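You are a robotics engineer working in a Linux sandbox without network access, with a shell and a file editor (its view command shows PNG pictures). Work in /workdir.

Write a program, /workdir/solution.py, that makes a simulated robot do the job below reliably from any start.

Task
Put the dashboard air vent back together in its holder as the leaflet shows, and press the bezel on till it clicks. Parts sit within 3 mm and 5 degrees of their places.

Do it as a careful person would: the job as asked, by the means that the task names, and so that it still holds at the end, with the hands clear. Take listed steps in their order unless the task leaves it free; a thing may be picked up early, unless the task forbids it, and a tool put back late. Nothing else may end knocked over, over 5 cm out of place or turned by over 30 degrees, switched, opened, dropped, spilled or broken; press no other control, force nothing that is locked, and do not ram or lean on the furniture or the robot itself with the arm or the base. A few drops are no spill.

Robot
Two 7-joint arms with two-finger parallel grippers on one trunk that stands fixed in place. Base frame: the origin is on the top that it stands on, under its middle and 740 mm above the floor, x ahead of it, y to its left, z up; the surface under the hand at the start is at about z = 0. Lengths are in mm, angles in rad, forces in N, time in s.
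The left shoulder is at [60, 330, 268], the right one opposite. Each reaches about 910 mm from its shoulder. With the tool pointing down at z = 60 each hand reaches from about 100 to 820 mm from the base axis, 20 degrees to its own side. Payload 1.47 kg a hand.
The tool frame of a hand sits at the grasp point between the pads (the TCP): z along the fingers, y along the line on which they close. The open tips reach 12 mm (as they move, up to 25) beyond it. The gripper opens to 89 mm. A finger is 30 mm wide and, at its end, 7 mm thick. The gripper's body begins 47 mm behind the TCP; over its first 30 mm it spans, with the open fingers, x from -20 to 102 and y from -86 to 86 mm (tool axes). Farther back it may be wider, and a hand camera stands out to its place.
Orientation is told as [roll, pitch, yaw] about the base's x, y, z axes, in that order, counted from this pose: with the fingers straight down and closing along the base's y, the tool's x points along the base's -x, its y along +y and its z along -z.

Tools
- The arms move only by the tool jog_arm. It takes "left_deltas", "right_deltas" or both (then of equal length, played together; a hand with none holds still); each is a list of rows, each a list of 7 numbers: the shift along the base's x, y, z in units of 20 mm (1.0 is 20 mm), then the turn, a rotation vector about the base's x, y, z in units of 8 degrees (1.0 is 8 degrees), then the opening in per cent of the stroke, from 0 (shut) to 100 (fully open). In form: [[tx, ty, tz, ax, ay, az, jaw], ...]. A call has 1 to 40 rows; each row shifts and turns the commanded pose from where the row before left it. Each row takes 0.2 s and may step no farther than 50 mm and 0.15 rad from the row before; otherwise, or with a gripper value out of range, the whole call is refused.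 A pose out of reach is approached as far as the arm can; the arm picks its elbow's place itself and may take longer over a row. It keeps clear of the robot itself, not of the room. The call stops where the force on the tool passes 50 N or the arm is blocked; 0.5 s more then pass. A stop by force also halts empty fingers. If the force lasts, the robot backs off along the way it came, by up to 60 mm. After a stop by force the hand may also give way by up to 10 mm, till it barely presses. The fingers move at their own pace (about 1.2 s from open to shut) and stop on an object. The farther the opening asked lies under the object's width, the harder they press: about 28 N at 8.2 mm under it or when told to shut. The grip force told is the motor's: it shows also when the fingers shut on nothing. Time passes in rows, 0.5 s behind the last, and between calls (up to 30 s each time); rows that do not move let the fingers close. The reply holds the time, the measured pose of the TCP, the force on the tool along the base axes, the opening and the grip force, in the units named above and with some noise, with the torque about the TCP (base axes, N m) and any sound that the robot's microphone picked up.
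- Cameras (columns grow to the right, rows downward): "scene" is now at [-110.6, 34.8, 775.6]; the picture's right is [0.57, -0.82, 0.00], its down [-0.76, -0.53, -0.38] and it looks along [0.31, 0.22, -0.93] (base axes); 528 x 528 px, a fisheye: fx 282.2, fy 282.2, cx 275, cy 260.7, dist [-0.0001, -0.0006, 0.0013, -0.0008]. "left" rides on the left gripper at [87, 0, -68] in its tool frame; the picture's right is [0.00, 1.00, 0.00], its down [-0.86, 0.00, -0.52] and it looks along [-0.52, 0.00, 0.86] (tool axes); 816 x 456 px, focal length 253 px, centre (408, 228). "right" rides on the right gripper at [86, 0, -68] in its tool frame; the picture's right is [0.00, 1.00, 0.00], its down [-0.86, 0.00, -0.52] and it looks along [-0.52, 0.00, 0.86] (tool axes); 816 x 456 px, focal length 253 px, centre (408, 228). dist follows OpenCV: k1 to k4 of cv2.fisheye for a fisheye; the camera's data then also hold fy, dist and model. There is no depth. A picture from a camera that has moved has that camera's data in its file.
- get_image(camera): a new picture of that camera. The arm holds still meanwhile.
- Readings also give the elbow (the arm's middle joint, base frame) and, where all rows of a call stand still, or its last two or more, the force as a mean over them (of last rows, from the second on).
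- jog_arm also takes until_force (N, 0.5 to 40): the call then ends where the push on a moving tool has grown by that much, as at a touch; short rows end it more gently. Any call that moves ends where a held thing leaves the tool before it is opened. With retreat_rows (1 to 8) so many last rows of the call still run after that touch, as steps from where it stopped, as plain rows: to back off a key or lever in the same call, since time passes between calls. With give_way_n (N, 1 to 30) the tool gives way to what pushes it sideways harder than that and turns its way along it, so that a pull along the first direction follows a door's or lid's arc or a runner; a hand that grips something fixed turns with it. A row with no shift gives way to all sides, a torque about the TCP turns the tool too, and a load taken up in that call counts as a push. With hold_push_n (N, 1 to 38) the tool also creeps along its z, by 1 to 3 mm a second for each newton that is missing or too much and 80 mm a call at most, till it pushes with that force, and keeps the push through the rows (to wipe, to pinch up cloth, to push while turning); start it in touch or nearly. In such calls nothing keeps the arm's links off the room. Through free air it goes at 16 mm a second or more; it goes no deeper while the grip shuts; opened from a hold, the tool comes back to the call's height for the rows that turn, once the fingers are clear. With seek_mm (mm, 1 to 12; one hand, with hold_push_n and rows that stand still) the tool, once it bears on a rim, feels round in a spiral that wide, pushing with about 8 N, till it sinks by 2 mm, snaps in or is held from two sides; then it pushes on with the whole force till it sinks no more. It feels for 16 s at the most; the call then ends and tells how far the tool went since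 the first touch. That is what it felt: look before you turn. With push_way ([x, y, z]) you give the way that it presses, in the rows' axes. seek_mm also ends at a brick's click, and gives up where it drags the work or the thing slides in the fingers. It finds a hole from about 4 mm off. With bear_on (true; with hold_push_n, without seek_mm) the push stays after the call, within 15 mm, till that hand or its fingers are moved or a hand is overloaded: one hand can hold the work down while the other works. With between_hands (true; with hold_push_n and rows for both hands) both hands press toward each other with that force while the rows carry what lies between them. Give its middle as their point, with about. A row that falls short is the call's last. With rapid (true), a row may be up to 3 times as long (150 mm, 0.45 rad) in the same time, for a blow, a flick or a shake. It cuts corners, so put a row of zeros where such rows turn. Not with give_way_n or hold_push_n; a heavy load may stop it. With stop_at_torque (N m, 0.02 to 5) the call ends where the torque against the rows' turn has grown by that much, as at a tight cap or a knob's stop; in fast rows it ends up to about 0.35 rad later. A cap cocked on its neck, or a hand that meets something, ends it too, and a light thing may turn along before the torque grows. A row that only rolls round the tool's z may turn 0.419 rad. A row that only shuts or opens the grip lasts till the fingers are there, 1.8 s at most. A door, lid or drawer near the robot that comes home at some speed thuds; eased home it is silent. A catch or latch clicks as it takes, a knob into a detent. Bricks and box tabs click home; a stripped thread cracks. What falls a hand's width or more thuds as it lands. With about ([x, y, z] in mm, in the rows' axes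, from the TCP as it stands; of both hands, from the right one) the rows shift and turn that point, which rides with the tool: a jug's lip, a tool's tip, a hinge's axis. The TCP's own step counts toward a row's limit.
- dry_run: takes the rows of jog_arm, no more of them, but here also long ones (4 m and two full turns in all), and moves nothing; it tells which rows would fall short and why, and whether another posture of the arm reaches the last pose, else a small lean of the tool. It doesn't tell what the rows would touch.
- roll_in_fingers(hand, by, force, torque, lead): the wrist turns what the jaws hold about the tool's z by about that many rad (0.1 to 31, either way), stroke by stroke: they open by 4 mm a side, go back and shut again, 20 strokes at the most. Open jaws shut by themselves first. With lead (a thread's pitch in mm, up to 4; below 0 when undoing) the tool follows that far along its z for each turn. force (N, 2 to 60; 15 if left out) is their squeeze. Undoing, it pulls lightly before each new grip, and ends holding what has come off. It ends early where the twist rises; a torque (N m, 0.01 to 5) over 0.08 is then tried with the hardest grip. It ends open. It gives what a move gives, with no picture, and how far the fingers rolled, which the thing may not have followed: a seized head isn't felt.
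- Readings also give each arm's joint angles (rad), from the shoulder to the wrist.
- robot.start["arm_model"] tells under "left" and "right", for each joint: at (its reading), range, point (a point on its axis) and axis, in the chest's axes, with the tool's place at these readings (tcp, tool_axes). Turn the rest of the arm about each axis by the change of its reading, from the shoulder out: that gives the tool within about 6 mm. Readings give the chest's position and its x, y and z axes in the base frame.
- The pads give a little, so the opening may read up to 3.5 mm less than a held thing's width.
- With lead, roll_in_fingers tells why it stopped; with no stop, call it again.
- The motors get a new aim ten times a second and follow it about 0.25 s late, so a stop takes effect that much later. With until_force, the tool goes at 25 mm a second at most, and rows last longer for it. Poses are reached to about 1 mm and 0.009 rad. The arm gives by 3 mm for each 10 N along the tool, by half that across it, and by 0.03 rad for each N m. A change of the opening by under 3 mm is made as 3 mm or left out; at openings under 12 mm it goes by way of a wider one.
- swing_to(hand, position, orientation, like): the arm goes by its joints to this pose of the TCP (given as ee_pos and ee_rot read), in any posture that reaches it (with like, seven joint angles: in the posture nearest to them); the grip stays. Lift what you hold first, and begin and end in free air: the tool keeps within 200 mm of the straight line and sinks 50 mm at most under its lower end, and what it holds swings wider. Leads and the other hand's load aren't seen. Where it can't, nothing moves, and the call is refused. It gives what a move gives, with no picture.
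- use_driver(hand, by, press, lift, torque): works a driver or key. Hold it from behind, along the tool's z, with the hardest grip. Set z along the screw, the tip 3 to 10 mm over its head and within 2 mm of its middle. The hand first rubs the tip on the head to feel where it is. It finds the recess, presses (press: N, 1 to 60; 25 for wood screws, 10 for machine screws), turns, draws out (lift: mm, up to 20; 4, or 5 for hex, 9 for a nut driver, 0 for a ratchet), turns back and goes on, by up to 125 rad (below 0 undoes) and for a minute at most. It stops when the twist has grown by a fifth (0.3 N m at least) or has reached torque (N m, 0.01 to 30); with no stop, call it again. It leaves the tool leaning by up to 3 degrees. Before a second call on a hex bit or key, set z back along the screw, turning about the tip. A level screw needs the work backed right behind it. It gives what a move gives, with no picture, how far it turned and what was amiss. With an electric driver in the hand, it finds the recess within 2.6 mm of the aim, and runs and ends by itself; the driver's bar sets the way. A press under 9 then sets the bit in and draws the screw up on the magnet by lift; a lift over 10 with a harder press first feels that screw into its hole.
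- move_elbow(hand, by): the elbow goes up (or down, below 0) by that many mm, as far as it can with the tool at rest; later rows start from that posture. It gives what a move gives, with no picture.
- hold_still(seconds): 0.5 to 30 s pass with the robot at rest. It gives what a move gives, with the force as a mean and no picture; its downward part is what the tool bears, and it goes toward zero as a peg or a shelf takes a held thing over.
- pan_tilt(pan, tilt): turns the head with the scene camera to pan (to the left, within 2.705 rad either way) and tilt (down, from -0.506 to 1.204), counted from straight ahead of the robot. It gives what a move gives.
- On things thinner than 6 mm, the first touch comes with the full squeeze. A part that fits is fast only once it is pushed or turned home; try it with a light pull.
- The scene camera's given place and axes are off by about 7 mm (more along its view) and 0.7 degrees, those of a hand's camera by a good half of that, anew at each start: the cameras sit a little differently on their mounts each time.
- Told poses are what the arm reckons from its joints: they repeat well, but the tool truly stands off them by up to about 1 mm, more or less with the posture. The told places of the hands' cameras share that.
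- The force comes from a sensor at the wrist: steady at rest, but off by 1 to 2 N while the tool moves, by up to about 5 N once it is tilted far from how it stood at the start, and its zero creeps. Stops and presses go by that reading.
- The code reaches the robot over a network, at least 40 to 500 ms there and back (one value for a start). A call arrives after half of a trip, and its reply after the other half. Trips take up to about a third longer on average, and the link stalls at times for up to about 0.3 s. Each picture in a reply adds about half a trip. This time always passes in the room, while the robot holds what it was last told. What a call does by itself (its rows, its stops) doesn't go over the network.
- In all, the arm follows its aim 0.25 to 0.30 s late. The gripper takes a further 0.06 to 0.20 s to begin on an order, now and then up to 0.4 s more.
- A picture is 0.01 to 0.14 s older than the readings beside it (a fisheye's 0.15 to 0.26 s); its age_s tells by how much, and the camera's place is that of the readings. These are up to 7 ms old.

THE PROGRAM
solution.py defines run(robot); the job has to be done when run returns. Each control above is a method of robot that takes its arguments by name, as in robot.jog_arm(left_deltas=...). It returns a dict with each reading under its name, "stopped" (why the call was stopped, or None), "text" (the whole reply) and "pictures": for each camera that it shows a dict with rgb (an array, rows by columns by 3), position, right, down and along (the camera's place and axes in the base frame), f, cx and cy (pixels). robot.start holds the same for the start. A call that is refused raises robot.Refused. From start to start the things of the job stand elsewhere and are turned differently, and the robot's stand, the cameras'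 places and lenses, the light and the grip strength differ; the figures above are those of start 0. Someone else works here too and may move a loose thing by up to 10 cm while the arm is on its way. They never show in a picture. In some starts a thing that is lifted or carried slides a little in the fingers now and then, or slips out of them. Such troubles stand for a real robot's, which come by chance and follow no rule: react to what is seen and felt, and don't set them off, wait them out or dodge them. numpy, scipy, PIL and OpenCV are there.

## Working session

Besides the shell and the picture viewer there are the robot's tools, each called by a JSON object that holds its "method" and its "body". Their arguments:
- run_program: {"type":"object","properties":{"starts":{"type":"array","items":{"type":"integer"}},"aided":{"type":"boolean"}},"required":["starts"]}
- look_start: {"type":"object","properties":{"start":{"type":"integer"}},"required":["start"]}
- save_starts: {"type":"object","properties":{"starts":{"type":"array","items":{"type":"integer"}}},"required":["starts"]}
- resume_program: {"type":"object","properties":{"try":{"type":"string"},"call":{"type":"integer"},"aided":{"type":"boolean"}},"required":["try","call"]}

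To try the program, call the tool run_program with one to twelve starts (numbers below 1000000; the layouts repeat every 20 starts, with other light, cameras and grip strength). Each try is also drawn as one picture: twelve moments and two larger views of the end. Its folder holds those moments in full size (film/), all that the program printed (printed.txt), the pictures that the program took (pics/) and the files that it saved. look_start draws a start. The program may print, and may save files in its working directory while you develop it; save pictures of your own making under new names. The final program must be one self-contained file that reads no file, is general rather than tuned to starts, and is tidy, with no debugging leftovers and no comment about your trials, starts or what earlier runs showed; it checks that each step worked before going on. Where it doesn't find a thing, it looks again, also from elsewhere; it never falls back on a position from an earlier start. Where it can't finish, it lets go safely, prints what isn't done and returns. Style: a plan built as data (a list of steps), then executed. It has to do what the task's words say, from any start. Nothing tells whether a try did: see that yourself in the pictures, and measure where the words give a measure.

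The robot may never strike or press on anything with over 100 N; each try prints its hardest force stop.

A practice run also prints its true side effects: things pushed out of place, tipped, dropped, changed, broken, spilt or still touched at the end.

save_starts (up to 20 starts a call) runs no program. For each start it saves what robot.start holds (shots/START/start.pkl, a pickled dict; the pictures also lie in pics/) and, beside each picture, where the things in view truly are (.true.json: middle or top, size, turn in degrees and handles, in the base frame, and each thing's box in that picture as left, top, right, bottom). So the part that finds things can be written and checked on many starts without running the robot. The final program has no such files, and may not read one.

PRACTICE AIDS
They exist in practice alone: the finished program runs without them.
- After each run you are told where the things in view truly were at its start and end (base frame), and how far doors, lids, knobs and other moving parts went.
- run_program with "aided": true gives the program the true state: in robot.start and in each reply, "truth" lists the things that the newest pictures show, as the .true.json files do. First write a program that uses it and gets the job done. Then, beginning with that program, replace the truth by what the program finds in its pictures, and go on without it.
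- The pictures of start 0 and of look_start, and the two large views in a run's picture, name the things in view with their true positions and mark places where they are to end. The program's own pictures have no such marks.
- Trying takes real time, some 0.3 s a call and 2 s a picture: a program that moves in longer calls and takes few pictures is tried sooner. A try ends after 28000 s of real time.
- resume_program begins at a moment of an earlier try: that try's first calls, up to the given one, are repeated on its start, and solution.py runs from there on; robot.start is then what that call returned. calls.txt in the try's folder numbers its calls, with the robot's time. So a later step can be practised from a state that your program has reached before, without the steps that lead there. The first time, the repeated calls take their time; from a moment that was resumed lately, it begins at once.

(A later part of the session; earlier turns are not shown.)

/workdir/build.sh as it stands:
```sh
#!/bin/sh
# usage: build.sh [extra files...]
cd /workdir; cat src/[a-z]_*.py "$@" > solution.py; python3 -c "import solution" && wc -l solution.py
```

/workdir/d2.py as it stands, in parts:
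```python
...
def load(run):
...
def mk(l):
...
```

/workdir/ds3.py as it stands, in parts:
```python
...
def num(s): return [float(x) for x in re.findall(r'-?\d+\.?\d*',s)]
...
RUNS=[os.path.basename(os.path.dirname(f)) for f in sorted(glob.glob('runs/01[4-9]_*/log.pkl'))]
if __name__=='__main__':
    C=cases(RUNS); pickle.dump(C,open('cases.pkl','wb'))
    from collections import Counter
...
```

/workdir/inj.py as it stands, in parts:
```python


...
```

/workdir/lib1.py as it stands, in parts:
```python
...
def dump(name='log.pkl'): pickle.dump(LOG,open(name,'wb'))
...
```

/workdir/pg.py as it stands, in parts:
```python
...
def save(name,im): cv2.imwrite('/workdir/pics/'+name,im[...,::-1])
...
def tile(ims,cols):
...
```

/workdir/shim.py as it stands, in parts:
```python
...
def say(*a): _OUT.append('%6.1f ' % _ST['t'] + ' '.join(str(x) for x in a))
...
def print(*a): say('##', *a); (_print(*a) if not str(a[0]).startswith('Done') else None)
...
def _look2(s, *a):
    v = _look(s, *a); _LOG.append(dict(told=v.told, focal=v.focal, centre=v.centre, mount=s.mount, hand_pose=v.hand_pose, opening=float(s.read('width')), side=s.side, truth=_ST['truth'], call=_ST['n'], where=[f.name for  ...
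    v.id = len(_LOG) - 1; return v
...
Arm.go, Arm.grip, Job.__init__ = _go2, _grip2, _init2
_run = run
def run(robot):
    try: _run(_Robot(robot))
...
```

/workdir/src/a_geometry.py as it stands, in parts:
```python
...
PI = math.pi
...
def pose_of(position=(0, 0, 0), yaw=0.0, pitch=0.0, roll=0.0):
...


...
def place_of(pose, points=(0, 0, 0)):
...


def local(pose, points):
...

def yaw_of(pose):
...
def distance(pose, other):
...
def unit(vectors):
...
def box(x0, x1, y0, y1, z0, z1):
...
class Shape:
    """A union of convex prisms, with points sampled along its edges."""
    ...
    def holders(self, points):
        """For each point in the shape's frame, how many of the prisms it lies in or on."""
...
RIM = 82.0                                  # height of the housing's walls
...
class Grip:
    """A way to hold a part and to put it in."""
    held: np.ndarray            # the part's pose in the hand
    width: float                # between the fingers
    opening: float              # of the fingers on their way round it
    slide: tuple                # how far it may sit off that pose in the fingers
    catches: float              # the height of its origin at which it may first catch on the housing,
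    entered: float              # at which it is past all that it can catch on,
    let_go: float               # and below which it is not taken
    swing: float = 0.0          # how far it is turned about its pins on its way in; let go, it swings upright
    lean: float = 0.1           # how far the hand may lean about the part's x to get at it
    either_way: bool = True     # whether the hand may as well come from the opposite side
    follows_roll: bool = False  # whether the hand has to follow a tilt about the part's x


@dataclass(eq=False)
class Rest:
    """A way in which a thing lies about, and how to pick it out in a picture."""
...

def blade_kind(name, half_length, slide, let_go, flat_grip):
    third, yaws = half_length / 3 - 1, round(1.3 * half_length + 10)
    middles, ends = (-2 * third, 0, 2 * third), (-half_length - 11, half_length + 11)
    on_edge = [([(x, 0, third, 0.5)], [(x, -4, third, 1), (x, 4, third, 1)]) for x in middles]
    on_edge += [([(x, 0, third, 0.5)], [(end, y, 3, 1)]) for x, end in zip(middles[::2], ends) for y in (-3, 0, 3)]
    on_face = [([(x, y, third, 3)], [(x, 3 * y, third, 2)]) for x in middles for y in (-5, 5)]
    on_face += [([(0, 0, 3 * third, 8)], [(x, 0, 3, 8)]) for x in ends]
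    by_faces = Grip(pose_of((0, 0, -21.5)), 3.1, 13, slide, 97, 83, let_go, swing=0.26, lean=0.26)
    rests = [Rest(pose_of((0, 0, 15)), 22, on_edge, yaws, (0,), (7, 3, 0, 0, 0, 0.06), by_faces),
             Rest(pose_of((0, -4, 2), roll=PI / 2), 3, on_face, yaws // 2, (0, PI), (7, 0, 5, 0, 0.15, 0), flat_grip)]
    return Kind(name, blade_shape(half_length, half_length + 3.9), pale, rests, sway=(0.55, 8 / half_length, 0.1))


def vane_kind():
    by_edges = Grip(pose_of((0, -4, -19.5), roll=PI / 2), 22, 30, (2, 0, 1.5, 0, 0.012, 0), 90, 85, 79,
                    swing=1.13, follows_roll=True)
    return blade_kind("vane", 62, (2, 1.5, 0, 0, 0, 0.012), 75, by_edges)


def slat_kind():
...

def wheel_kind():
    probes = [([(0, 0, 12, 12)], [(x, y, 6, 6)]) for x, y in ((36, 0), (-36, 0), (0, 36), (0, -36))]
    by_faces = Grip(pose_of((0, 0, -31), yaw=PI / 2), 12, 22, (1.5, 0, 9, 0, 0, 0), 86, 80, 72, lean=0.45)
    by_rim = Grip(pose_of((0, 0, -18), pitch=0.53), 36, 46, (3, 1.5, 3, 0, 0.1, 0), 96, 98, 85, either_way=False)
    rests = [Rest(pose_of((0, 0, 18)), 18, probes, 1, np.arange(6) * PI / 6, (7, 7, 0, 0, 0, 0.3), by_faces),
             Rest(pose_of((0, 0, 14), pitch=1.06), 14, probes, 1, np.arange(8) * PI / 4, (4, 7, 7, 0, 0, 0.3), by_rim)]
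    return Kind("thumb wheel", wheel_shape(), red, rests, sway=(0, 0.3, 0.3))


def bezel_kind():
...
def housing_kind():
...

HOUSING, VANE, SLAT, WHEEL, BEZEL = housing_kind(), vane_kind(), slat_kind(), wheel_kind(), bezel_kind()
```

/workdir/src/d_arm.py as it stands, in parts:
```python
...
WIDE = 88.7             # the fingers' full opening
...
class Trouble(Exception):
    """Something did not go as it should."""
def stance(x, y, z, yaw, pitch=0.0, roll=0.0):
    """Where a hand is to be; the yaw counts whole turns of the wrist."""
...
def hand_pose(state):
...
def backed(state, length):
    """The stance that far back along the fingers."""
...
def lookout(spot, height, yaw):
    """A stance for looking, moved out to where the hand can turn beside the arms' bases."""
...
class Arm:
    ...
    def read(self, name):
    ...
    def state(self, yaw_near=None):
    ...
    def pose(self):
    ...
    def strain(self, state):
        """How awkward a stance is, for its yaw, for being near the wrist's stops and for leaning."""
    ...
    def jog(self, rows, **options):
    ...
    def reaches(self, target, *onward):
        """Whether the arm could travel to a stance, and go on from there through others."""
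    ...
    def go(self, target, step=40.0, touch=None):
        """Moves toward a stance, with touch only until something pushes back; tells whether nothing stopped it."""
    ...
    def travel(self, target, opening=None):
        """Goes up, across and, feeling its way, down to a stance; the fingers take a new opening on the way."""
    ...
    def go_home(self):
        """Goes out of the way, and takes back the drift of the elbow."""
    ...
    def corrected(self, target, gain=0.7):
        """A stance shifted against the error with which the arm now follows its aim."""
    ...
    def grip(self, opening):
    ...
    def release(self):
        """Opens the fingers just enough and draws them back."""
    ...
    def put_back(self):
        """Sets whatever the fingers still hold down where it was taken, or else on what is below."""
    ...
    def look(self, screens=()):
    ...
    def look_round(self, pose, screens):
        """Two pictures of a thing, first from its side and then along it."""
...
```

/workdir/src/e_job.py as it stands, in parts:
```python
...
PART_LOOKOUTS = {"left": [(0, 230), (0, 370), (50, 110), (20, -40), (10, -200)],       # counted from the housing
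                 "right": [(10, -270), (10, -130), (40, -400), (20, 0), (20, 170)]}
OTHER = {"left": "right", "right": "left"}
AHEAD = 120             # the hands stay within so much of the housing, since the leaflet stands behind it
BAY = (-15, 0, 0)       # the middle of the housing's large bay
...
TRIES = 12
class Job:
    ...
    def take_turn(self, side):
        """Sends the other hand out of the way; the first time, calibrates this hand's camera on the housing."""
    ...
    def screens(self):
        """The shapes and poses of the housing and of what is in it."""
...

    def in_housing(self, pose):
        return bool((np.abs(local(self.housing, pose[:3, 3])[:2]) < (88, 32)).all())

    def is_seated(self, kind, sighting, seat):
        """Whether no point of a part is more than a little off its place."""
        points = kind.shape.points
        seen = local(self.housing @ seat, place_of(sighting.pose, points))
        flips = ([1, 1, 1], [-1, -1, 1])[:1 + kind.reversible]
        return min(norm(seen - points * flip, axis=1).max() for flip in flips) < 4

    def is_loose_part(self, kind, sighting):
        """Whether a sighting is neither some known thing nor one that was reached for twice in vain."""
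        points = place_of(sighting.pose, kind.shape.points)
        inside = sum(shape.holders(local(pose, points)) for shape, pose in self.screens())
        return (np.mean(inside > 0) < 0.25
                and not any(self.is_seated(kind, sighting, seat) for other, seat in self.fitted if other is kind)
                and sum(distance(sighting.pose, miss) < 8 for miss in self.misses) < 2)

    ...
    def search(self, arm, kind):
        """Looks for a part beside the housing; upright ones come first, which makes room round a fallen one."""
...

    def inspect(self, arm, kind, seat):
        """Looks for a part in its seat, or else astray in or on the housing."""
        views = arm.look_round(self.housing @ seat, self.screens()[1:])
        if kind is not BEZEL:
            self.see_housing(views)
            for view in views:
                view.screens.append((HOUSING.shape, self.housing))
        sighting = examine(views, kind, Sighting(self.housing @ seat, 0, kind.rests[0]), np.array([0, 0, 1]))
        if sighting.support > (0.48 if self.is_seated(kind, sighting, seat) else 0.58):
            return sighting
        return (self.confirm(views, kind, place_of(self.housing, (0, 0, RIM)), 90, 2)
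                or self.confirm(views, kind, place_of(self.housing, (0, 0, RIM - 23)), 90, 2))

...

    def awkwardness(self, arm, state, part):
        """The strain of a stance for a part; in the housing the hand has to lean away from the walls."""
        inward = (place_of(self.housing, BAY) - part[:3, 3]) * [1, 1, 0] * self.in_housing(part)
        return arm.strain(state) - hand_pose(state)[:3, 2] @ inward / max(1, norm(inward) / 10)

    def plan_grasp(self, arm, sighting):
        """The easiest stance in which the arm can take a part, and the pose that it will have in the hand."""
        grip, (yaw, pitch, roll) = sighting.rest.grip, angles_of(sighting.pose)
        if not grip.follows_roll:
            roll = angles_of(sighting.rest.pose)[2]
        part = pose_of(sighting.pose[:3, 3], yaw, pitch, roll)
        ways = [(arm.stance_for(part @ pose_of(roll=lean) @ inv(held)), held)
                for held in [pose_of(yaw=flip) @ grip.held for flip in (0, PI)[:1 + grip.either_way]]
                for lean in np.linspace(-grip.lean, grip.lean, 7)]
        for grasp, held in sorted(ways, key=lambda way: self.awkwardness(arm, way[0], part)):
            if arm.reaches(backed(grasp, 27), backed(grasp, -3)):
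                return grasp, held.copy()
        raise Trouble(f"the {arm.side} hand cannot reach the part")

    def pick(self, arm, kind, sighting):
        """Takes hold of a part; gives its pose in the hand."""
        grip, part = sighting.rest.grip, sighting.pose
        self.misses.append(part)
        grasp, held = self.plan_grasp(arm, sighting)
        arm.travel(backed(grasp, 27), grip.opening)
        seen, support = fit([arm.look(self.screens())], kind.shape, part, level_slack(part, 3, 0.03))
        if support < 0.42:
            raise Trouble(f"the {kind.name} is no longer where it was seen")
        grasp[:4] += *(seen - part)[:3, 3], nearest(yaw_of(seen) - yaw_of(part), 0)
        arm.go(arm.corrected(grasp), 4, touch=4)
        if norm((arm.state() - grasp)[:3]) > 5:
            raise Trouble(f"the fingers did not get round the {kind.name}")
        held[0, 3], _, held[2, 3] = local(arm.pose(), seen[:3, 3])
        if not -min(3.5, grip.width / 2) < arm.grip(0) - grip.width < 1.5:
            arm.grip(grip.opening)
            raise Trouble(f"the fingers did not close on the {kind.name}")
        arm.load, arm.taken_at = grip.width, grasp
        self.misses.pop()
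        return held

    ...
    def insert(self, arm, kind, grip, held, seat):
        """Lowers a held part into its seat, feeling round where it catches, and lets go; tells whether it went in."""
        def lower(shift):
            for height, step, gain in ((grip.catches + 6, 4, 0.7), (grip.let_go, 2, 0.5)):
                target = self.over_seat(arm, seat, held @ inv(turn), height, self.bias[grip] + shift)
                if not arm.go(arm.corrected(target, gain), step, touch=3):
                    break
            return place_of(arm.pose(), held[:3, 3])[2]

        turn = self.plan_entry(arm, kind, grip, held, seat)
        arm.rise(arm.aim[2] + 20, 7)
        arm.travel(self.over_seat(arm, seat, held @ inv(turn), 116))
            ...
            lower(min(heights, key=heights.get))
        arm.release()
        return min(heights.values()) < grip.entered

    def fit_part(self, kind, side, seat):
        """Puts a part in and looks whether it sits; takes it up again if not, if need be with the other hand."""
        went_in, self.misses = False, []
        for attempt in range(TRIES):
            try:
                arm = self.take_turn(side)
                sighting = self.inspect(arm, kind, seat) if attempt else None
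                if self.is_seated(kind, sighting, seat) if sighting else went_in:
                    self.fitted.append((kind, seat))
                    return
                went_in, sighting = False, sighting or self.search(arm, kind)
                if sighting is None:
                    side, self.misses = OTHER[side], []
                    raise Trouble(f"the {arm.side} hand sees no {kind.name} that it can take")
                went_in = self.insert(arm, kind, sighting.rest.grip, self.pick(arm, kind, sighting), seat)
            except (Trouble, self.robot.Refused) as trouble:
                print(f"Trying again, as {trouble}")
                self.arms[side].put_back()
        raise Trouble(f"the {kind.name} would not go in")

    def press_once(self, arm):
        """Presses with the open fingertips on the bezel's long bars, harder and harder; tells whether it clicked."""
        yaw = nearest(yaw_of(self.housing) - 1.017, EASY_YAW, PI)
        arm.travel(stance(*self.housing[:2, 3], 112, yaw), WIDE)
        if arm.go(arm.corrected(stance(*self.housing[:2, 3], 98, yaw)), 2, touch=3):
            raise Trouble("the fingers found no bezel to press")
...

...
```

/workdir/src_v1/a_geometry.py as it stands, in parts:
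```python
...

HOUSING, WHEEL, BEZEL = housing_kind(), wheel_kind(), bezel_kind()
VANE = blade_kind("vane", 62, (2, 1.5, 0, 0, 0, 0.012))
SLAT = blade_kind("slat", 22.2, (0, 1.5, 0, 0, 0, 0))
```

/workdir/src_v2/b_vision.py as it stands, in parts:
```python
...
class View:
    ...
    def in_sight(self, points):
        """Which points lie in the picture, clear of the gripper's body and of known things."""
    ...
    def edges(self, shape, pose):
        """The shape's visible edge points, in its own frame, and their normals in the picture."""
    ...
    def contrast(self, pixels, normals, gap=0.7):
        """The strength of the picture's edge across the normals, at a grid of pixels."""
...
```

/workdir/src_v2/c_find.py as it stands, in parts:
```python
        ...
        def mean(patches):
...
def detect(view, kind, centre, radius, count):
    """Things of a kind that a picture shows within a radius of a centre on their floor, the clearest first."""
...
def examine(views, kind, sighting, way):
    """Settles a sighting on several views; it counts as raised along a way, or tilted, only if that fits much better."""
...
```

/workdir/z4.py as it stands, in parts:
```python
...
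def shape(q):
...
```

```bash
cd /workdir && cp -r src src_v3 && cat >> src/c_find.py <<'EOF'


def prominence(views, shape, pose):
    """By how much a blade's long edges are plainer all along it than beyond its ends, as those of a rim are not."""
    end = shape.points[:, 0].max()
    beyond = np.linspace(end + 3, end + 18, 10)
    along, plainness, counts = np.r_[-beyond, np.linspace(6 - end, end - 6, 50), beyond], np.zeros(70), np.zeros(70)
    for view in views:
        points, _ = view.edges(shape, pose)
        for across in np.unique(points[np.abs(points[:, 0]) < end - 7, 1:].round(2), axis=0):
            line = place_of(pose, np.c_[along, np.tile(across, (70, 1))])
            pixels, seen = view.pixels(line), view.in_sight(line)
            normal = unit(pixels[-1] - pixels[0])[::-1] * [-1, 1]
            strength = view.contrast(pixels + np.array([[[-0.5]], [[0]], [[0.5]]]) * normal, normal).max(0)
            plainness += seen * strength / (strength + 2)
            counts += seen
    plainness, counts = plainness.reshape(7, 10).sum(1), counts.reshape(7, 10).sum(1)
    means = plainness / np.maximum(counts, 1)
    return float(min(means[1:-1][counts[1:-1] > 0], default=0) - means[[0, -1]].max())
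EOF
cat > f5.py <<'EOF'
from ds3 import *
K={'vane':VANE,'slat':SLAT}
rows=[]
for run in RUNS:
    try: L=load(run)
    except Exception: continue
    for line in open(f'runs/{run}/out.txt'):
        m=re.search(r'detect (\d+) (vane|slat) (.*)',line)
        if not m: continue
        l=L[int(m[1])]
        if l['hand_pose'][2,3]<180 or l['where']!='search': continue
        v=None
        for x in re.finditer(r'\[(.*?)\] y(\S+) p(\S+) r(\S+) s([\d.]+)',m[3].split('|')[0]):
            if float(x[5])<0.42: continue
            if v is None: v=mk(l); v.screens.append((HOUSING.shape,l['housing']))
            p=pose_of(num(x[1]),*np.radians([float(x[2]),float(x[3]),float(x[4])]))
            T=[t for t in l['truth'] if m[2] in t['name']]; c=place_of(p,(0,0,-4))
            d=min([norm((np.array(t['centre'])-c)[:2]) for t in T]+[999])
            rows.append((run,l['id'],m[2],p[:3,3].round(0),float(x[4]),float(x[5]),d,prominence([v],K[m[2]].shape,p)))
pickle.dump(rows,open('rough.pkl','wb'))
R=sorted([r for r in rows if r[6]<8],key=lambda r:r[7]); F=sorted([r for r in rows if r[6]>=8],key=lambda r:-r[7])
print(len(R),len(F))
for r in R[:14]+F[:25]: print(*r[:6],'d%.0f pr %.2f'%r[6:])
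print(np.percentile([r[7] for r in F],[10,25,50,75,90]))
EOF
time python3 f5.py
```

```text
446 332
019_start8 252 slat [259. 196.  19.] 0.0 0.73 d8 pr -0.05
019_start8 251 slat [245. 179.  19.] 0.0 0.94 d7 pr 0.22
019_start19 113 slat [205. 216.  19.] 0.0 0.5 d5 pr 0.24
014_start10 5 vane [ 182. -104.   15.] 0.0 0.93 d1 pr 0.25
014_start10 8 vane [ 187. -104.   15.] 0.0 0.96 d1 pr 0.26
019_start19 107 slat [232. 518.   6.] 90.0 0.54 d4 pr 0.28
019_start8 216 slat [255. 114.  19.] 0.0 0.61 d4 pr 0.28
016_start16 29 vane [134. -20.  19.] 0.0 0.7 d2 pr 0.28
014_start16 11 vane [137. -19.  15.] 0.0 0.95 d1 pr 0.28
019_start19 120 slat [228. 524.   6.] 90.0 0.57 d4 pr 0.29
019_start8 252 slat [255. 114.  19.] 0.0 0.61 d5 pr 0.30
019_start19 161 slat [232. 518.   6.] 90.0 0.54 d4 pr 0.30
019_start19 148 slat [233. 518.   6.] 90.0 0.56 d3 pr 0.30
019_start19 97 slat [233. 518.   6.] 90.0 0.55 d4 pr 0.30
019_start19 100 slat [194. 281.  19.] 0.0 0.5 d36 pr 0.52
019_start19 154 slat [204. 327.  19.] 0.0 0.79 d11 pr 0.46
019_start19 165 slat [204. 324.  19.] 0.0 0.45 d8 pr 0.45
019_start8 94 vane [ 341. -156.   19.] 0.0 0.7 d221 pr 0.41
019_start19 164 slat [193. 278.  19.] 0.0 0.64 d40 pr 0.40
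019_start19 90 slat [193. 283.  19.] 0.0 0.62 d35 pr 0.40
019_start8 68 vane [ 341. -156.   19.] 0.0 0.71 d221 pr 0.40
019_start19 112 slat [194. 277.  19.] 0.0 0.63 d41 pr 0.40
019_start19 137 slat [192. 278.  19.] 0.0 0.54 d40 pr 0.36
019_start19 151 slat [193. 279.  19.] 0.0 0.56 d39 pr 0.35
016_start10 58 slat [180. 337.   6.] 90.0 0.5 d18 pr 0.33
016_start3 77 slat [180. 341.   6.] 90.0 0.59 d19 pr 0.32
016_start3 64 slat [188. 342.   6.] 90.0 0.58 d18 pr 0.31
019_start8 223 slat [245. 176.  19.] 0.0 0.66 d9 pr 0.30
019_start5 61 vane [ 343. -158.   19.] 0.0 0.46 d209 pr 0.29
019_start8 201 slat [244. 176.  19.] 0.0 0.79 d10 pr 0.28
019_start19 67 slat [124. 444.   6.] 90.0 0.42 d18 pr 0.28
019_start8 252 slat [186.  33.   6.] 90.0 0.55 d100 pr 0.28
019_start5 102 vane [170. -61.  19.] 0.0 0.54 d30 pr 0.28
019_start8 243 slat [244. 176.  19.] 0.0 0.78 d9 pr 0.28
019_start8 202 slat [187.  42.   6.] 90.0 0.57 d99 pr 0.27
019_start5 68 vane [170. -61.  19.] 0.0 0.52 d30 pr 0.26
019_start8 251 slat [246. 151.  19.] 0.0 0.53 d17 pr 0.26
016_start10 73 slat [180. 347.   6.] 90.0 0.47 d15 pr 0.26
019_start8 227 slat [115. 301.  19.] 0.0 0.46 d126 pr 0.26
[-0.24 -0.13 -0.04  0.04  0.23]
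real	0m13.544s
user	0m12.269s
sys	0m0.901s
```

```bash
cd /workdir && cat >> src/c_find.py <<'EOF'


def slides_to_room(view, shape, pose):
    """Slides of a flat blade, the best first: short ones, over plain floor, to where the fingers fit beside it."""
    floor, end = pose_of(place_of(pose, (0, 0, -4)), yaw_of(pose)), int(shape.points[:, 0].max())
    y, x = np.mgrid[-90:91, -140:141]
    points = place_of(floor, np.dstack([x, y, 0 * x]))
    plan = cv2.remap(view.tones, view.pixels(points).astype(np.float32), None, cv2.INTER_LINEAR)
    clutter = np.clip(norm(np.gradient(plan, axis=(0, 1)), axis=(0, 3)) - 0.3, 0, 1)
    clutter[~view.in_sight(points.reshape(-1, 3)).reshape(x.shape)] = 1
    clutter[(np.abs(x) < end + 3) & (np.abs(y) < 14)] = 0
    under_fingers, under_blade = (cv2.boxFilter(clutter, -1, size, normalize=False)
                                  for size in ((35, 51), (2 * end + 1, 23)))

    def cost(slide):
        column, row = np.linspace((140, 90), slide + (140, 90), 8).round().astype(int).T
        return under_fingers[row[-1], column[-1]] + under_blade[row, column].max() + norm(slide) / 5 + 4 * slide.any()

    slides = sorted(np.mgrid[-64:65:4, -48:49:4].reshape(2, -1).T, key=cost)
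    global DBG; DBG = (clutter, [(s, round(float(cost(s)))) for s in slides[:2]], cost(np.zeros(2, int)))
    return [floor[:3, :2] @ slide for slide in slides[:12]]
EOF
cat > g2.py <<'EOF'
from ds3 import *
import d2
C=[c for c in pickle.load(open('cases.pkl','rb')) if c['s']>0.55 and c['kind'] in('vane','slat') and c['d']<7 and abs(c['pose'][2,1])>0.4]
seen=[];ims=[];K={'vane':VANE,'slat':SLAT}
for c in C:
    if any(r==c['run'] and norm(p-c['pose'][:3,3])<6 for r,p in seen): continue
    seen.append((c['run'],c['pose'][:3,3]))
    v=mk(c['l'][1]); p=c['pose']; v.screens.append((Shape([box(-83,83,-27,27,0,82)],50),c['l'][1]['housing']))
    slides_to_room(v,K[c['kind']].shape,p); cl,best,c0=d2.DBG
    im=cv2.resize(np.dstack([cl*255]*3).astype(np.uint8),None,fx=1.6,fy=1.6)
    s=best[0][0]; e=66 if c['kind']=='vane' else 26
    for (a,b),col in (((17,25),(255,0,0)),((e,11),(0,255,0))):
        cv2.rectangle(im,(int(1.6*(140+s[0]-a)),int(1.6*(90+s[1]-b))),(int(1.6*(140+s[0]+a)),int(1.6*(90+s[1]+b))),col,1)
    im=im[::-1].copy(); cv2.putText(im,'%s %s c0 %.0f'%(best[0][0],best[0][1],c0),(3,14),0,0.5,(255,255,0),1); ims.append(im)
save('a.png',tile(ims,4))
EOF
python3 g2.py
```

```text
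(no output)
```

View /workdir/pics/a.png

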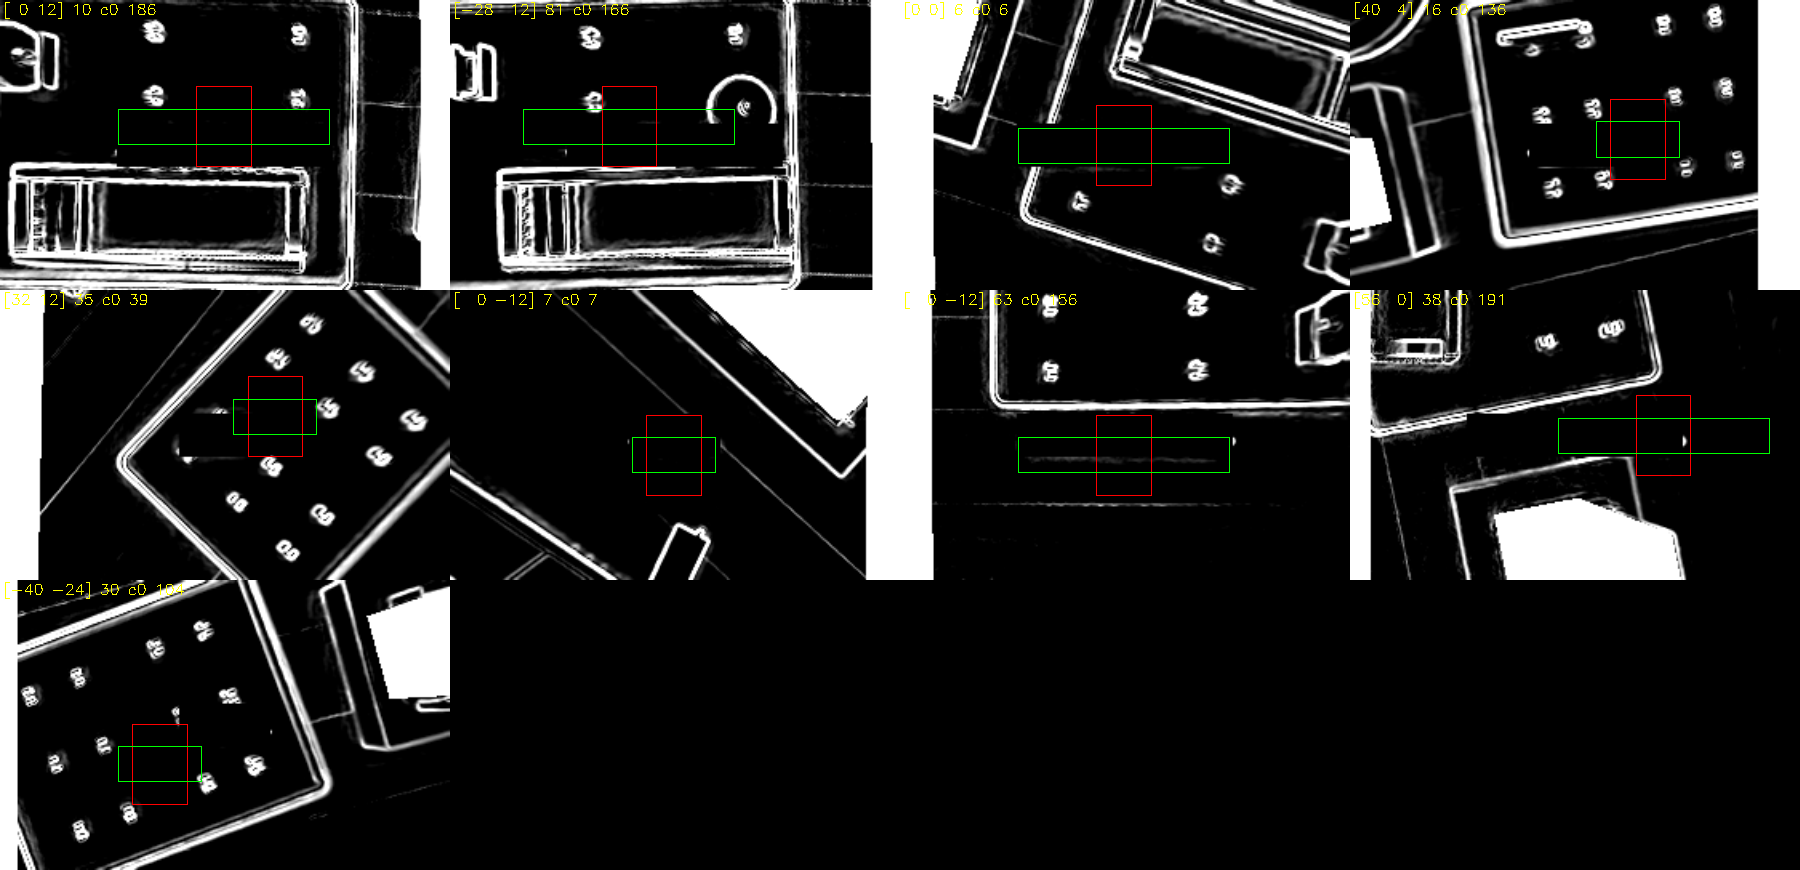

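```bash
cd /workdir && python3 - <<'EOF'
import re
def sub(f,a,b):
    s=open(f).read(); assert s.count(a)==1,(f,a,s.count(a)); open(f,'w').write(s.replace(a,b))
f='src/c_find.py'
sub(f,'''    global DBG; DBG = (clutter, [(s, round(float(cost(s)))) for s in slides[:2]], cost(np.zeros(2, int)))
''','')
sub(f,"axis=(0, 3)) - 0.3, 0, 1)","axis=(0, 3)) - 0.4, 0, 1)")
sub(f,"((35, 51), (2 * end + 1, 23))","((35, 47), (2 * end + 1, 23))")
sub(f,"norm(slide) / 5 + 4 * slide.any()","norm(slide) / 5 + 8 * slide.any()")
sub(f,"for slide in slides[:12]]","for slide in slides[:30]]")
f='src/a_geometry.py'
sub(f,'''def blade_kind(name, half_length, slide, let_go, flat_grip):''','''def blade_kind(name, half_length, slide, let_go, flat_heights, flat_swing):''')
sub(f,'''    rests = [Rest(pose_of((0, 0, 15)), 22''','''    by_edges = Grip(pose_of((0, -4, -18.5), roll=PI / 2), 22, 28, (2, 0, 1.5, 0, 0.012, 0), *flat_heights,
                    swing=flat_swing, follows_roll=True, needs_room=True)
    rests = [Rest(pose_of((0, 0, 15)), 22''')
sub(f,"0.15, 0), flat_grip)]","0.15, 0), by_edges)]")
s=open(f).read(); a=s.index('def vane_kind'); b=s.index('def wheel_kind'); s=s[:a]+s[b:]; open(f,'w').write(s)
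sub(f,'''HOUSING, VANE, SLAT, WHEEL, BEZEL = housing_kind(), vane_kind(), slat_kind(), wheel_kind(), bezel_kind()
''','''HOUSING, WHEEL, BEZEL = housing_kind(), wheel_kind(), bezel_kind()
VANE = blade_kind("vane", 62, (2, 1.5, 0, 0, 0, 0.012), 75, (90, 85, 79), 1.13)
SLAT = blade_kind("slat", 22.2, (0, 1.5, 0, 0, 0, 0), 78, (87, 82.5, 79), 1.92)
HOUSING_BULK = Shape([box(-83, 83, -27, 27, 0, RIM)], 50)
''')
sub(f,'''    follows_roll: bool = False  # whether the hand has to follow a tilt about the part's x
''','''    follows_roll: bool = False  # whether the hand has to follow a tilt about the part's x
    needs_room: bool = False    # whether the fingertips have to get down to the floor beside the part
''')
f='src/e_job.py'
s=open(f).read()
a=s.index('    def in_housing'); b=s.index('    def is_seated')
s=s[:a]+'''    def in_housing(self, point, margin=5):
        return bool((np.abs(local(self.housing, point)[:2]) < (83 + margin, 27 + margin)).all())

'''+s[b:]
a=s.index('    def is_loose_part'); b=s.index('    def inspect')
s=s[:a]+'''    def misses_at(self, pose):
        return sum(distance(pose, miss) < 8 for miss in self.misses)

    def is_loose_part(self, views, kind, sighting):
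        """Whether a sighting is no look-alike, no known thing, and not one that was reached for twice in vain."""
        points = place_of(sighting.pose, kind.shape.points)
        inside = sum(shape.holders(local(pose, points)) for shape, pose in self.screens())
        return (np.mean(inside > 0) < 0.25 and self.misses_at(sighting.pose) < 2
                and not any(self.is_seated(kind, sighting, seat) for other, seat in self.fitted if other is kind)
                and (kind not in (VANE, SLAT) or prominence(views, kind.shape, sighting.pose) > 0.18))

    def confirm(self, views, kind, centre, radius, count):
        """A loose part round a centre that the last view shows and that all views bear out, if there is one."""
        for rough in detect(views[-1], kind, centre, radius, count):
            sighting = examine(views, kind, rough, views[-1].camera()[:3, 3] - rough.pose[:3, 3])
            if sighting.support > 0.58 and self.is_loose_part(views, kind, sighting):
                return sighting
        return None

    def look_closer(self, arm, kind, pose, radius):
        views = arm.look_round(pose, [(HOUSING_BULK, self.housing)])
        return self.confirm(views, kind, (*pose[:2, 3], 4), radius, 2)

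    def search(self, arm, kind):
        """Looks for a part beside the housing; upright ones come first, which makes room round a fallen one."""
        arm.go_home()
        for shift in PART_LOOKOUTS[arm.side]:
            spot = lookout(self.housing[:2, 3] + shift, 200, -PI / 2)
            if not arm.reaches(spot):
                continue
            arm.travel(spot, WIDE)
            view = arm.look([(HOUSING_BULK, self.housing)])
            roughs = [rough for rough in detect(view, kind, (spot[0], spot[1] + 30, 4), 170, 5)
                      if rough.support > 0.42 and rough.pose[0, 3] < self.housing[0, 3] + AHEAD
                      and self.is_loose_part([view], kind, rough)]
            roughs.sort(key=lambda rough: -rough.support - 0.25 * (rough.rest is kind.rests[0]))
            for rough in roughs[:4]:
                with suppress(Trouble):
                    sighting = self.look_closer(arm, kind, rough.pose, 18)
                    if sighting:
                        return sighting
        return None

'''+s[b:]
a=s.index('    def awkwardness'); b=s.index('    def plan_grasp')
s=s[:a]+'''    def awkwardness(self, arm, state, part):
        """The strain of a stance; the camera has to clear the housing, and in it the hand leans away from the walls."""
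        hand, camera = hand_pose(state), place_of(hand_pose(state), (-70, 0, 47))
        inward = (place_of(self.housing, BAY) - part[:3, 3]) * [1, 1, 0] * self.in_housing(part[:3, 3])
        return (arm.strain(state) - hand[:3, 2] @ inward / max(1, norm(inward) / 10)
                + 4 * (camera[2] < RIM and self.in_housing(camera, 45)))

'''+s[b:]
a=s.index('    def pick(')
s=s[:a]+'''    def draw_clear(self, arm, kind, sighting):
        """Slides a fallen blade with the shut fingertips till there is room to take it; gives where it then lies."""
        for _ in range(3):
            part, (grasp, _) = sighting.pose, self.plan_grasp(arm, sighting)
            slides = slides_to_room(arm.look([(HOUSING_BULK, self.housing)]), kind.shape, part)
            slide = next((slide for slide in slides if norm(slide) >= 12 * self.misses_at(part)
                          and arm.reaches(grasp + stance(*slide, 0))), None)
            if slide is None or not slide.any():
                break
            arm.travel(backed(grasp, 27), 0)
            arm.go(arm.corrected(grasp), 4, touch=3)
            arm.jog(arm.rows(arm.aim, arm.aim + stance(*slide, 0), 4), hold_push_n=5)
            arm.aim = arm.state()
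            sighting = self.look_closer(arm, kind, pose_of(slide) @ part, 18 + int(norm(slide)))
            if sighting is None:
                raise Trouble(f"the {kind.name} is not where it was drawn")
            if not sighting.rest.grip.needs_room:
                break
        return sighting

'''+s[a:]
a=s.index('    def fit_part'); b=s.index('    def press_once')
s=s[:a]+'''    def fit_part(self, kind, side, seat):
        """Puts a part in and looks whether it sits; takes it up again if not, if need be with the other hand."""
        self.misses = []
        for attempt in range(TRIES + 1):
            try:
                arm = self.take_turn(side)
                sighting = self.inspect(arm, kind, seat) if attempt else None
                if sighting and self.is_seated(kind, sighting, seat):
                    self.fitted.append((kind, seat))
                    return
                if attempt == TRIES:
                    break
                sighting = sighting or self.search(arm, kind)
                if sighting is None:
                    side, self.misses = OTHER[side], []
                    raise Trouble(f"the {arm.side} hand sees no {kind.name} that it can take")
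                if sighting.rest.grip.needs_room and not self.in_housing(sighting.pose[:3, 3]):
                    sighting = self.draw_clear(arm, kind, sighting)
                self.insert(arm, kind, sighting.rest.grip, self.pick(arm, kind, sighting), seat)
            except (Trouble, self.robot.Refused) as trouble:
                print(f"Trying again, as {trouble}")
                self.arms[side].put_back()
        raise Trouble(f"the {kind.name} would not go in")

'''+s[b:]
s=s.replace('''feeling round where it catches, and lets go; tells whether it went in."""''','''feeling round where it catches, and lets go."""''')
s=s.replace('''        arm.release()
        return min(heights.values()) < grip.entered
''','''        arm.release()
''')
open(f,'w').write(s)
EOF
./build.sh; cat > f6.py <<'EOF'
from ds3 import *
C=pickle.load(open('cases.pkl','rb'))
seat={'vane':50,'slat':74,'thumb wheel':74,'bezel':85}
for k in seat:
    R=sorted([(c['s'],c['run'],c['l'][1]['id']) for c in C if c['kind']==k and c['where']=='inspect' and c['d']<7])
    print(k,len(R),R[:5])
    F=sorted([(c['s'],c['run'],c['l'][1]['id'],c['pose'][2,3]) for c in C if c['kind']==k and c['where']=='inspect' and c['d']>=7 and abs(c['pose'][2,3]-seat[k])<3 and abs(c['pose'][2,1])<0.25 and norm(local(c['l'][1]['housing'],c['pose'][:3,3])[1])<15 and abs(local(c['l'][1]['housing'],c['pose'][:3,3])[0])<72])
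    print('   false',F[-4:])
EOF
python3 f6.py
```

```text
1100 solution.py
vane 21 [(0.74, '016_start2', 18), (0.79, '016_start2', 11), (0.88, '018_start19', 11), (0.89, '016_start10', 11), (0.89, '016_start16', 56)]
   false [(0.22, '019_start5', 10, np.float64(50.0)), (0.22, '019_start5', 50, np.float64(50.0)), (0.22, '019_start8', 75, np.float64(50.0)), (0.23, '019_start5', 81, np.float64(50.0))]
slat 55 [(0.71, '018_start19', 36), (0.72, '018_start16', 42), (0.74, '016_start16', 84), (0.76, '018_start16', 56), (0.76, '018_start19', 64)]
   false [(0.31, '019_start19', 79, np.float64(72.3)), (0.32, '016_start3', 42, np.float64(74.0)), (0.32, '019_start19', 146, np.float64(71.5)), (0.35, '019_start19', 95, np.float64(71.1))]
thumb wheel 8 [(0.63, '016_start2', 71), (0.67, '018_start19', 71), (0.69, '016_start3', 112), (0.73, '016_start16', 112), (0.75, '016_start10', 86)]
   false []
bezel 8 [(0.57, '016_start2', 78), (0.58, '016_start16', 123), (0.66, '018_start19', 78), (0.68, '018_start15', 78), (0.71, '016_start3', 119)]
   false [(0.33, '018_start10', 89, np.float64(85.0))]
```

```bash
cd /workdir && sed -i 's/(0.48 if self.is_seated/(0.45 if self.is_seated/' src/e_job.py && python3 - <<'EOF'
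s=open('shim.py').read()
s=s.replace("_run = run\n","""_slides = slides_to_room
def slides_to_room(view, shape, pose):
    r = _slides(view, shape, pose); say('  SLIDES', view.id, r[0][:2], r[1][:2]); return r
_jog0 = Arm.jog
def _jog3(s, rows, **k):
    _jog0(s, rows, **k)
    if 'hold_push_n' in k: say('    push', k['hold_push_n'], s.read('ee_pos'), 'F', s.read('wrist_force'), s.reply['stopped'])
Arm.jog = _jog3
_run = run
""")
s=s.replace("if f.name != 'look_round'][-2]","if f.name not in ('look_round', 'look_closer')][-2]")
open('shim.py','w').write(s)
EOF
./build.sh shim.py inj.py; cat > br.py <<'EOF'
"""brief of a run: the recoveries"""
import sys,re,glob
for f in sorted(sum((glob.glob('runs/%s*/out.txt'%a) for a in sys.argv[1:]),[])):
    print('=====',f); L=open(f).read().split('\n'); flat=False
    for l in L:
        if 'PICK' in l: flat='rest 1' in l
        if 'SLIDES' in l: flat=True
        if '## Done' in l: flat=False
        if 'INJECTED' in l or ('slipped' in l and not flat): continue
        if ('##' in l and 'Done' not in l) or 'Traceback' in l or 'Error' in l or 'SLIDES' in l or (flat and re.search('PICK|push|feel|grip call|see_held|examine',l)):
            print(re.sub(r' ypr \[.*?\]| q \[.*?\]| F \[.*?\]','',re.sub(r'  +',' ',l))[:150])
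        if 'grip call' in l and re.search(r' 28\.\d ->',l): flat=False
    print(' '.join(re.findall(r'## Done: (?:lay in |lay the )?(\w+ ?\d?)',open(f).read())), '| injected',sum('INJECTED' in l for l in L), '| end',L[-2][:7])
EOF
```

```text
1195 solution.py
```

{"method": "run_program", "body": {"starts": [1,5,19,8], "aided": true}}

```text
start 1: the program ran to its end; ended at 2318 s after 1189 calls; force stops 2, the hardest at 50 N; side effects: none; picture: runs/020_start1/film.png
truly, at the start (base frame, mm): silver slat middle [205.0, 432.0, 15.0], turned -90.0 degrees; silver slat middle [250.0, 432.0, 15.0], turned -90.0 degrees; silver slat middle [295.0, 432.0, 15.0], turned -90.0 degrees; silver slat middle [205.0, 348.0, 15.0], turned -90.0 degrees; silver slat middle [250.0, 348.0, 15.0], turned -90.0 degrees; silver slat middle [295.0, 348.0, 15.0], turned -90.0 degrees; white vane middle [186.0, -81.0, 15.0], turned -87.0 degrees; white vane middle [226.0, -79.0, 15.0], turned -87.0 degrees; red thumb wheel middle [214.0, -197.0, 22.0], turned -87.0 degrees; black bezel middle [301.0, -108.0, 11.0], turned -87.0 degrees; vent housing middle [250.0, 150.0, 51.0], turned -90.0 degrees; air vent leaflet middle [537.0, 152.0, 133.0], turned -97.0 degrees; vent holder middle [250.0, 150.0, 19.0], turned -90.0 degrees; grey parts tray middle [255.0, -111.0, 7.0], turned -87.0 degrees
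truly, at the end (base frame, mm): silver slat middle [249.0, 112.0, 70.0], turned -180.0 degrees; silver slat middle [377.0, 294.0, 2.0], turned -40.0 degrees; silver slat middle [250.0, 192.0, 63.0], turned -19.0 degrees; silver slat middle [249.0, 132.0, 70.0], turned 180.0 degrees; silver slat middle [254.0, 350.0, 6.0], turned 179.0 degrees; silver slat middle [249.0, 216.0, 70.0], turned 180.0 degrees; white vane middle [260.0, 164.0, 46.0], turned -90.0 degrees; white vane middle [238.0, 164.0, 46.0], turned -90.0 degrees; red thumb wheel middle [214.0, -197.0, 22.0], turned -87.0 degrees; black bezel middle [302.0, -108.0, 11.0], turned -87.0 degrees; grey parts tray middle [256.0, -111.0, 7.0], turned -87.0 degrees; teal towel middle [503.0, -395.0, 20.0], its own corners [[523.0, -391.0, 1.0], [573.0, -454.0, 1.0], [517.0, -434.0, 51.0], [436.0, -300.0, 1.0]], 29% lying open; blue parts tray middle [280.0, 361.0, 6.0], turned -92.0 degrees
Trying again, as the part slipped out of the fingers
Trying again, as the part slipped out of the fingers
Trying again, as the part slipped out of the fingers
Trying again, as the part slipped out of the fingers
Trying again, as the fingers did not close on the slat
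Trying again, as the fingers did not close on the slat
Trying again, as the fingers did not close on the slat
Trying again, as the fingers did not get round the slat
Trying again, as the fingers did not get round the slat
Trying again, as the fingers did not get round the slat
Trying again, as the fingers did not get round the slat
Trying again, as the fingers did not get round the slat
Trying again, as the fingers did not get round the slat
Trying again, as the fingers did not close on the slat
Trying again, as the part slipped out of the fingers
Trying again, as the fingers did not close on the slat
Trying again, as the fingers did not close on the slat
Trying again, as the slat is no longer where it was seen
Trying again, as the fingers did not close on the slat
Trying again, as the left hand sees no slat that it can take
Trying again, as the fingers did not close on the slat
Trying again, as the fingers did not close on the slat
Trying again, as the fingers did not close on the slat
Trying again, as the right hand sees no slat that it can take
Stopped, as the slat would not go in. Not done: lay in slat 4; lay in slat 5; lay in slat 6; lay in the thumb wheel; lay the bezel on, its small window over the wheel; press the bezel on till it clicks; take the hands clear

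start 5: the program ran to its end; ended at 1180 s after 718 calls; force stops 1, the hardest at 50 N; side effects: none; picture: runs/020_start5/film.png
truly, at the start (base frame, mm): silver slat middle [205.0, 432.0, 15.0], turned -90.0 degrees; silver slat middle [250.0, 432.0, 15.0], turned -90.0 degrees; silver slat middle [295.0, 432.0, 15.0], turned -90.0 degrees; silver slat middle [205.0, 348.0, 15.0], turned -90.0 degrees; silver slat middle [250.0, 348.0, 15.0], turned -90.0 degrees; silver slat middle [295.0, 348.0, 15.0], turned -90.0 degrees; white vane middle [187.0, -78.0, 15.0], turned -89.0 degrees; white vane middle [227.0, -78.0, 15.0], turned -89.0 degrees; red thumb wheel middle [210.0, -196.0, 22.0], turned -89.0 degrees; black bezel middle [302.0, -111.0, 11.0], turned -89.0 degrees; air vent leaflet middle [545.0, 240.0, 133.0], turned -88.0 degrees; vent housing middle [250.0, 150.0, 51.0], turned -90.0 degrees; garage door section middle [826.0, 39.0, 427.0], turned to -0.0 degrees (shut 0.0, open 95.0); grey parts tray middle [256.0, -111.0, 7.0], turned -89.0 degrees; vent holder middle [250.0, 150.0, 19.0], turned -90.0 degrees
truly, at the end (base frame, mm): silver slat middle [249.0, 217.0, 70.0], turned -180.0 degrees; silver slat middle [295.0, 274.0, 2.0], turned -14.0 degrees; silver slat middle [370.0, 505.0, 2.0], turned 60.0 degrees; silver slat middle [250.0, 196.0, 70.0], turned -180.0 degrees; silver slat middle [250.0, 112.0, 70.0], turned -179.0 degrees; silver slat middle [250.0, 133.0, 70.0], turned -180.0 degrees; white vane middle [260.0, 165.0, 46.0], turned -90.0 degrees; white vane middle [238.0, 165.0, 46.0], turned -90.0 degrees; red thumb wheel middle [210.0, -196.0, 22.0], turned -89.0 degrees; black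 bezel middle [302.0, -111.0, 11.0], turned -89.0 degrees; blue parts tray middle [183.0, 436.0, 6.0], turned -79.0 degrees; grey parts tray middle [256.0, -111.0, 7.0], turned -89.0 degrees; teal towel middle [503.0, -395.0, 20.0], its own corners [[523.0, -391.0, 1.0], [573.0, -454.0, 1.0], [517.0, -434.0, 51.0], [436.0, -300.0, 1.0]], 29% lying open
truly, parts that move: garage door section turns from 0 (shut) to 95 (open) degrees: -0 at the start, -0 to -0 on the way, -0 at the end
Trying again, as the part slipped out of the fingers
Trying again, as the part slipped out of the fingers
Trying again, as the part slipped out of the fingers
Trying again, as the part slipped out of the fingers
Trying again, as the fingers did not get round the slat
Trying again, as the slat is not where it was drawn
Trying again, as the fingers did not get round the slat
Trying again, as the fingers did not get round the slat
Trying again, as the fingers did not get round the slat
Trying again, as the fingers did not get round the slat
Trying again, as the fingers did not get round the slat
Trying again, as the fingers did not get round the slat
Trying again, as the slat is not where it was drawn
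Trying again, as the fingers did not get round the slat
Trying again, as the fingers did not get round the slat
Stopped, as the slat would not go in. Not done: lay in slat 5; lay in slat 6; lay in the thumb wheel; lay the bezel on, its small window over the wheel; press the bezel on till it clicks; take the hands clear

start 19: the program ran to its end; ended at 712 s after 398 calls; force stops 0; side effects: none; picture: runs/020_start19/film.png
truly, at the start (base frame, mm): silver slat middle [149.0, 543.0, 15.0], turned -95.0 degrees; silver slat middle [194.0, 539.0, 15.0], turned -95.0 degrees; silver slat middle [239.0, 535.0, 15.0], turned -95.0 degrees; silver slat middle [143.0, 459.0, 15.0], turned -95.0 degrees; silver slat middle [188.0, 455.0, 15.0], turned -95.0 degrees; silver slat middle [233.0, 452.0, 15.0], turned -95.0 degrees; white vane middle [137.0, 24.0, 15.0], turned -90.0 degrees; white vane middle [177.0, 24.0, 15.0], turned -90.0 degrees; red thumb wheel middle [159.0, -94.0, 22.0], turned -90.0 degrees; black bezel middle [251.0, -10.0, 11.0], turned -90.0 degrees; air vent leaflet middle [485.0, 321.0, 133.0], turned -81.0 degrees; grey parts tray middle [205.0, -10.0, 7.0], turned -90.0 degrees; vent housing middle [200.0, 250.0, 51.0], turned -90.0 degrees; garage door section middle [776.0, 139.0, 427.0], turned to -0.0 degrees (shut 0.0, open 95.0); blue parts tray middle [191.0, 497.0, 6.0], turned -95.0 degrees; vent holder middle [200.0, 250.0, 19.0], turned -90.0 degrees
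truly, at the end (base frame, mm): white vane middle [163.0, 158.0, 31.0], turned -90.0 degrees; white vane middle [210.0, 266.0, 46.0], turned -90.0 degrees; red thumb wheel middle [159.0, -94.0, 22.0], turned -90.0 degrees; black bezel middle [251.0, -10.0, 11.0], turned -90.0 degrees; blue parts tray middle [191.0, 497.0, 6.0], turned -95.0 degrees; teal towel middle [454.0, -295.0, 20.0], its own corners [[473.0, -291.0, 1.0], [524.0, -354.0, 1.0], [467.0, -334.0, 51.0], [387.0, -200.0, 1.0]], 29% lying open; grey parts tray middle [206.0, -10.0, 7.0], turned -90.0 degrees; vent housing middle [200.0, 250.0, 51.0], turned -90.0 degrees; vent holder middle [200.0, 250.0, 19.0], turned -90.0 degrees; air vent leaflet middle [485.0, 321.0, 133.0], turned -81.0 degrees
truly, parts that move: garage door section turns from 0 (shut) to 95 (open) degrees: -0 at the start, -0 to -0 on the way, -0 at the end
Trying again, as the part slipped out of the fingers
Trying again, as the part slipped out of the fingers
Trying again, as the right hand met something on its way
Trying again, as the right hand sees no vane that it can take
Trying again, as the left hand met something on its way
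Trying again, as the left hand met something on its way
Trying again, as the left hand sees no vane that it can take
Trying again, as the right hand sees no vane that it can take
Trying again, as the left hand met something on its way
Trying again, as the left hand met something on its way
Trying again, as the left hand sees no vane that it can take
Trying again, as the right hand sees no vane that it can take
Trying again, as the left hand met something on its way
Stopped, as the vane would not go in. Not done: lay in vane 2; lay in slat 1; lay in slat 2; lay in slat 3; lay in slat 4; lay in slat 5; lay in slat 6; lay in the thumb wheel; lay the bezel on, its small window over the wheel; press the bezel on till it clicks; take the hands clear

start 8: the program ran to its end; ended at 1730 s after 1008 calls; force stops 9, the hardest at 50 N; side effects: none; picture: runs/020_start8/film.png
truly, at the start (base frame, mm): silver slat middle [198.0, 426.0, 15.0], turned -84.0 degrees; silver slat middle [243.0, 430.0, 15.0], turned -84.0 degrees; silver slat middle [288.0, 435.0, 15.0], turned -84.0 degrees; silver slat middle [206.0, 342.0, 15.0], turned -84.0 degrees; silver slat middle [251.0, 347.0, 15.0], turned -84.0 degrees; silver slat middle [296.0, 351.0, 15.0], turned -84.0 degrees; white vane middle [187.0, -76.0, 15.0], turned -90.0 degrees; white vane middle [227.0, -76.0, 15.0], turned -90.0 degrees; red thumb wheel middle [209.0, -194.0, 22.0], turned -90.0 degrees; black bezel middle [293.0, -120.0, 11.0], turned -103.0 degrees; air vent leaflet middle [531.0, 150.0, 133.0], turned -97.0 degrees; vent housing middle [250.0, 150.0, 51.0], turned -90.0 degrees; grey parts tray middle [255.0, -110.0, 7.0], turned -90.0 degrees; vent holder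 middle [250.0, 150.0, 19.0], turned -90.0 degrees; garage door section middle [826.0, 39.0, 427.0], turned to -0.0 degrees (shut 0.0, open 95.0)
truly, at the end (base frame, mm): silver slat middle [250.0, 196.0, 70.0], turned -180.0 degrees; silver slat middle [251.0, 112.0, 70.0], turned -180.0 degrees; silver slat middle [298.0, 400.0, 6.0], turned -71.0 degrees; silver slat middle [250.0, 133.0, 70.0], turned 180.0 degrees; silver slat middle [250.0, 217.0, 70.0], turned -180.0 degrees; silver slat middle [251.0, 154.0, 70.0], turned 0.0 degrees; white vane middle [261.0, 164.0, 46.0], turned -90.0 degrees; white vane middle [240.0, 165.0, 46.0], turned -90.0 degrees; red thumb wheel middle [209.0, -194.0, 22.0], turned -90.0 degrees; black bezel middle [293.0, -120.0, 11.0], turned -103.0 degrees; grey parts tray middle [255.0, -110.0, 7.0], turned -90.0 degrees; blue parts tray middle [275.0, 398.0, 6.0], turned -87.0 degrees; teal towel middle [503.0, -395.0, 20.0], its own corners [[523.0, -391.0, 1.0], [573.0, -454.0, 1.0], [517.0, -434.0, 51.0], [436.0, -300.0, 1.0]], 29% lying open
truly, parts that move: garage door section turns from 0 (shut) to 95 (open) degrees: -0 at the start, -0 to -0 on the way, -0 at the end
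Trying again, as the part slipped out of the fingers
Trying again, as the part slipped out of the fingers
Trying again, as the part slipped out of the fingers
Trying again, as the part slipped out of the fingers
Trying again, as the part slipped out of the fingers
Trying again, as the fingers did not close on the slat
Trying again, as the fingers did not close on the slat
Trying again, as the fingers did not close on the slat
Trying again, as the slat is not where it was drawn
Trying again, as the fingers did not get round the slat
Trying again, as the fingers did not close on the slat
Trying again, as the fingers did not get round the slat
Trying again, as the slat is not where it was drawn
Trying again, as the left hand sees no slat that it can take
Trying again, as the right hand sees no slat that it can take
Trying again, as the fingers did not close on the slat
Trying again, as the fingers did not close on the slat
Trying again, as the fingers did not close on the slat
Trying again, as the fingers did not close on the slat
Trying again, as the slat is not where it was drawn
Trying again, as the left hand sees no slat that it can take
Trying again, as the right hand sees no slat that it can take
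Stopped, as the slat would not go in. Not done: lay in slat 6; lay in the thumb wheel; lay the bezel on, its small window over the wheel; press the bezel on till it clicks; take the hands clear
```

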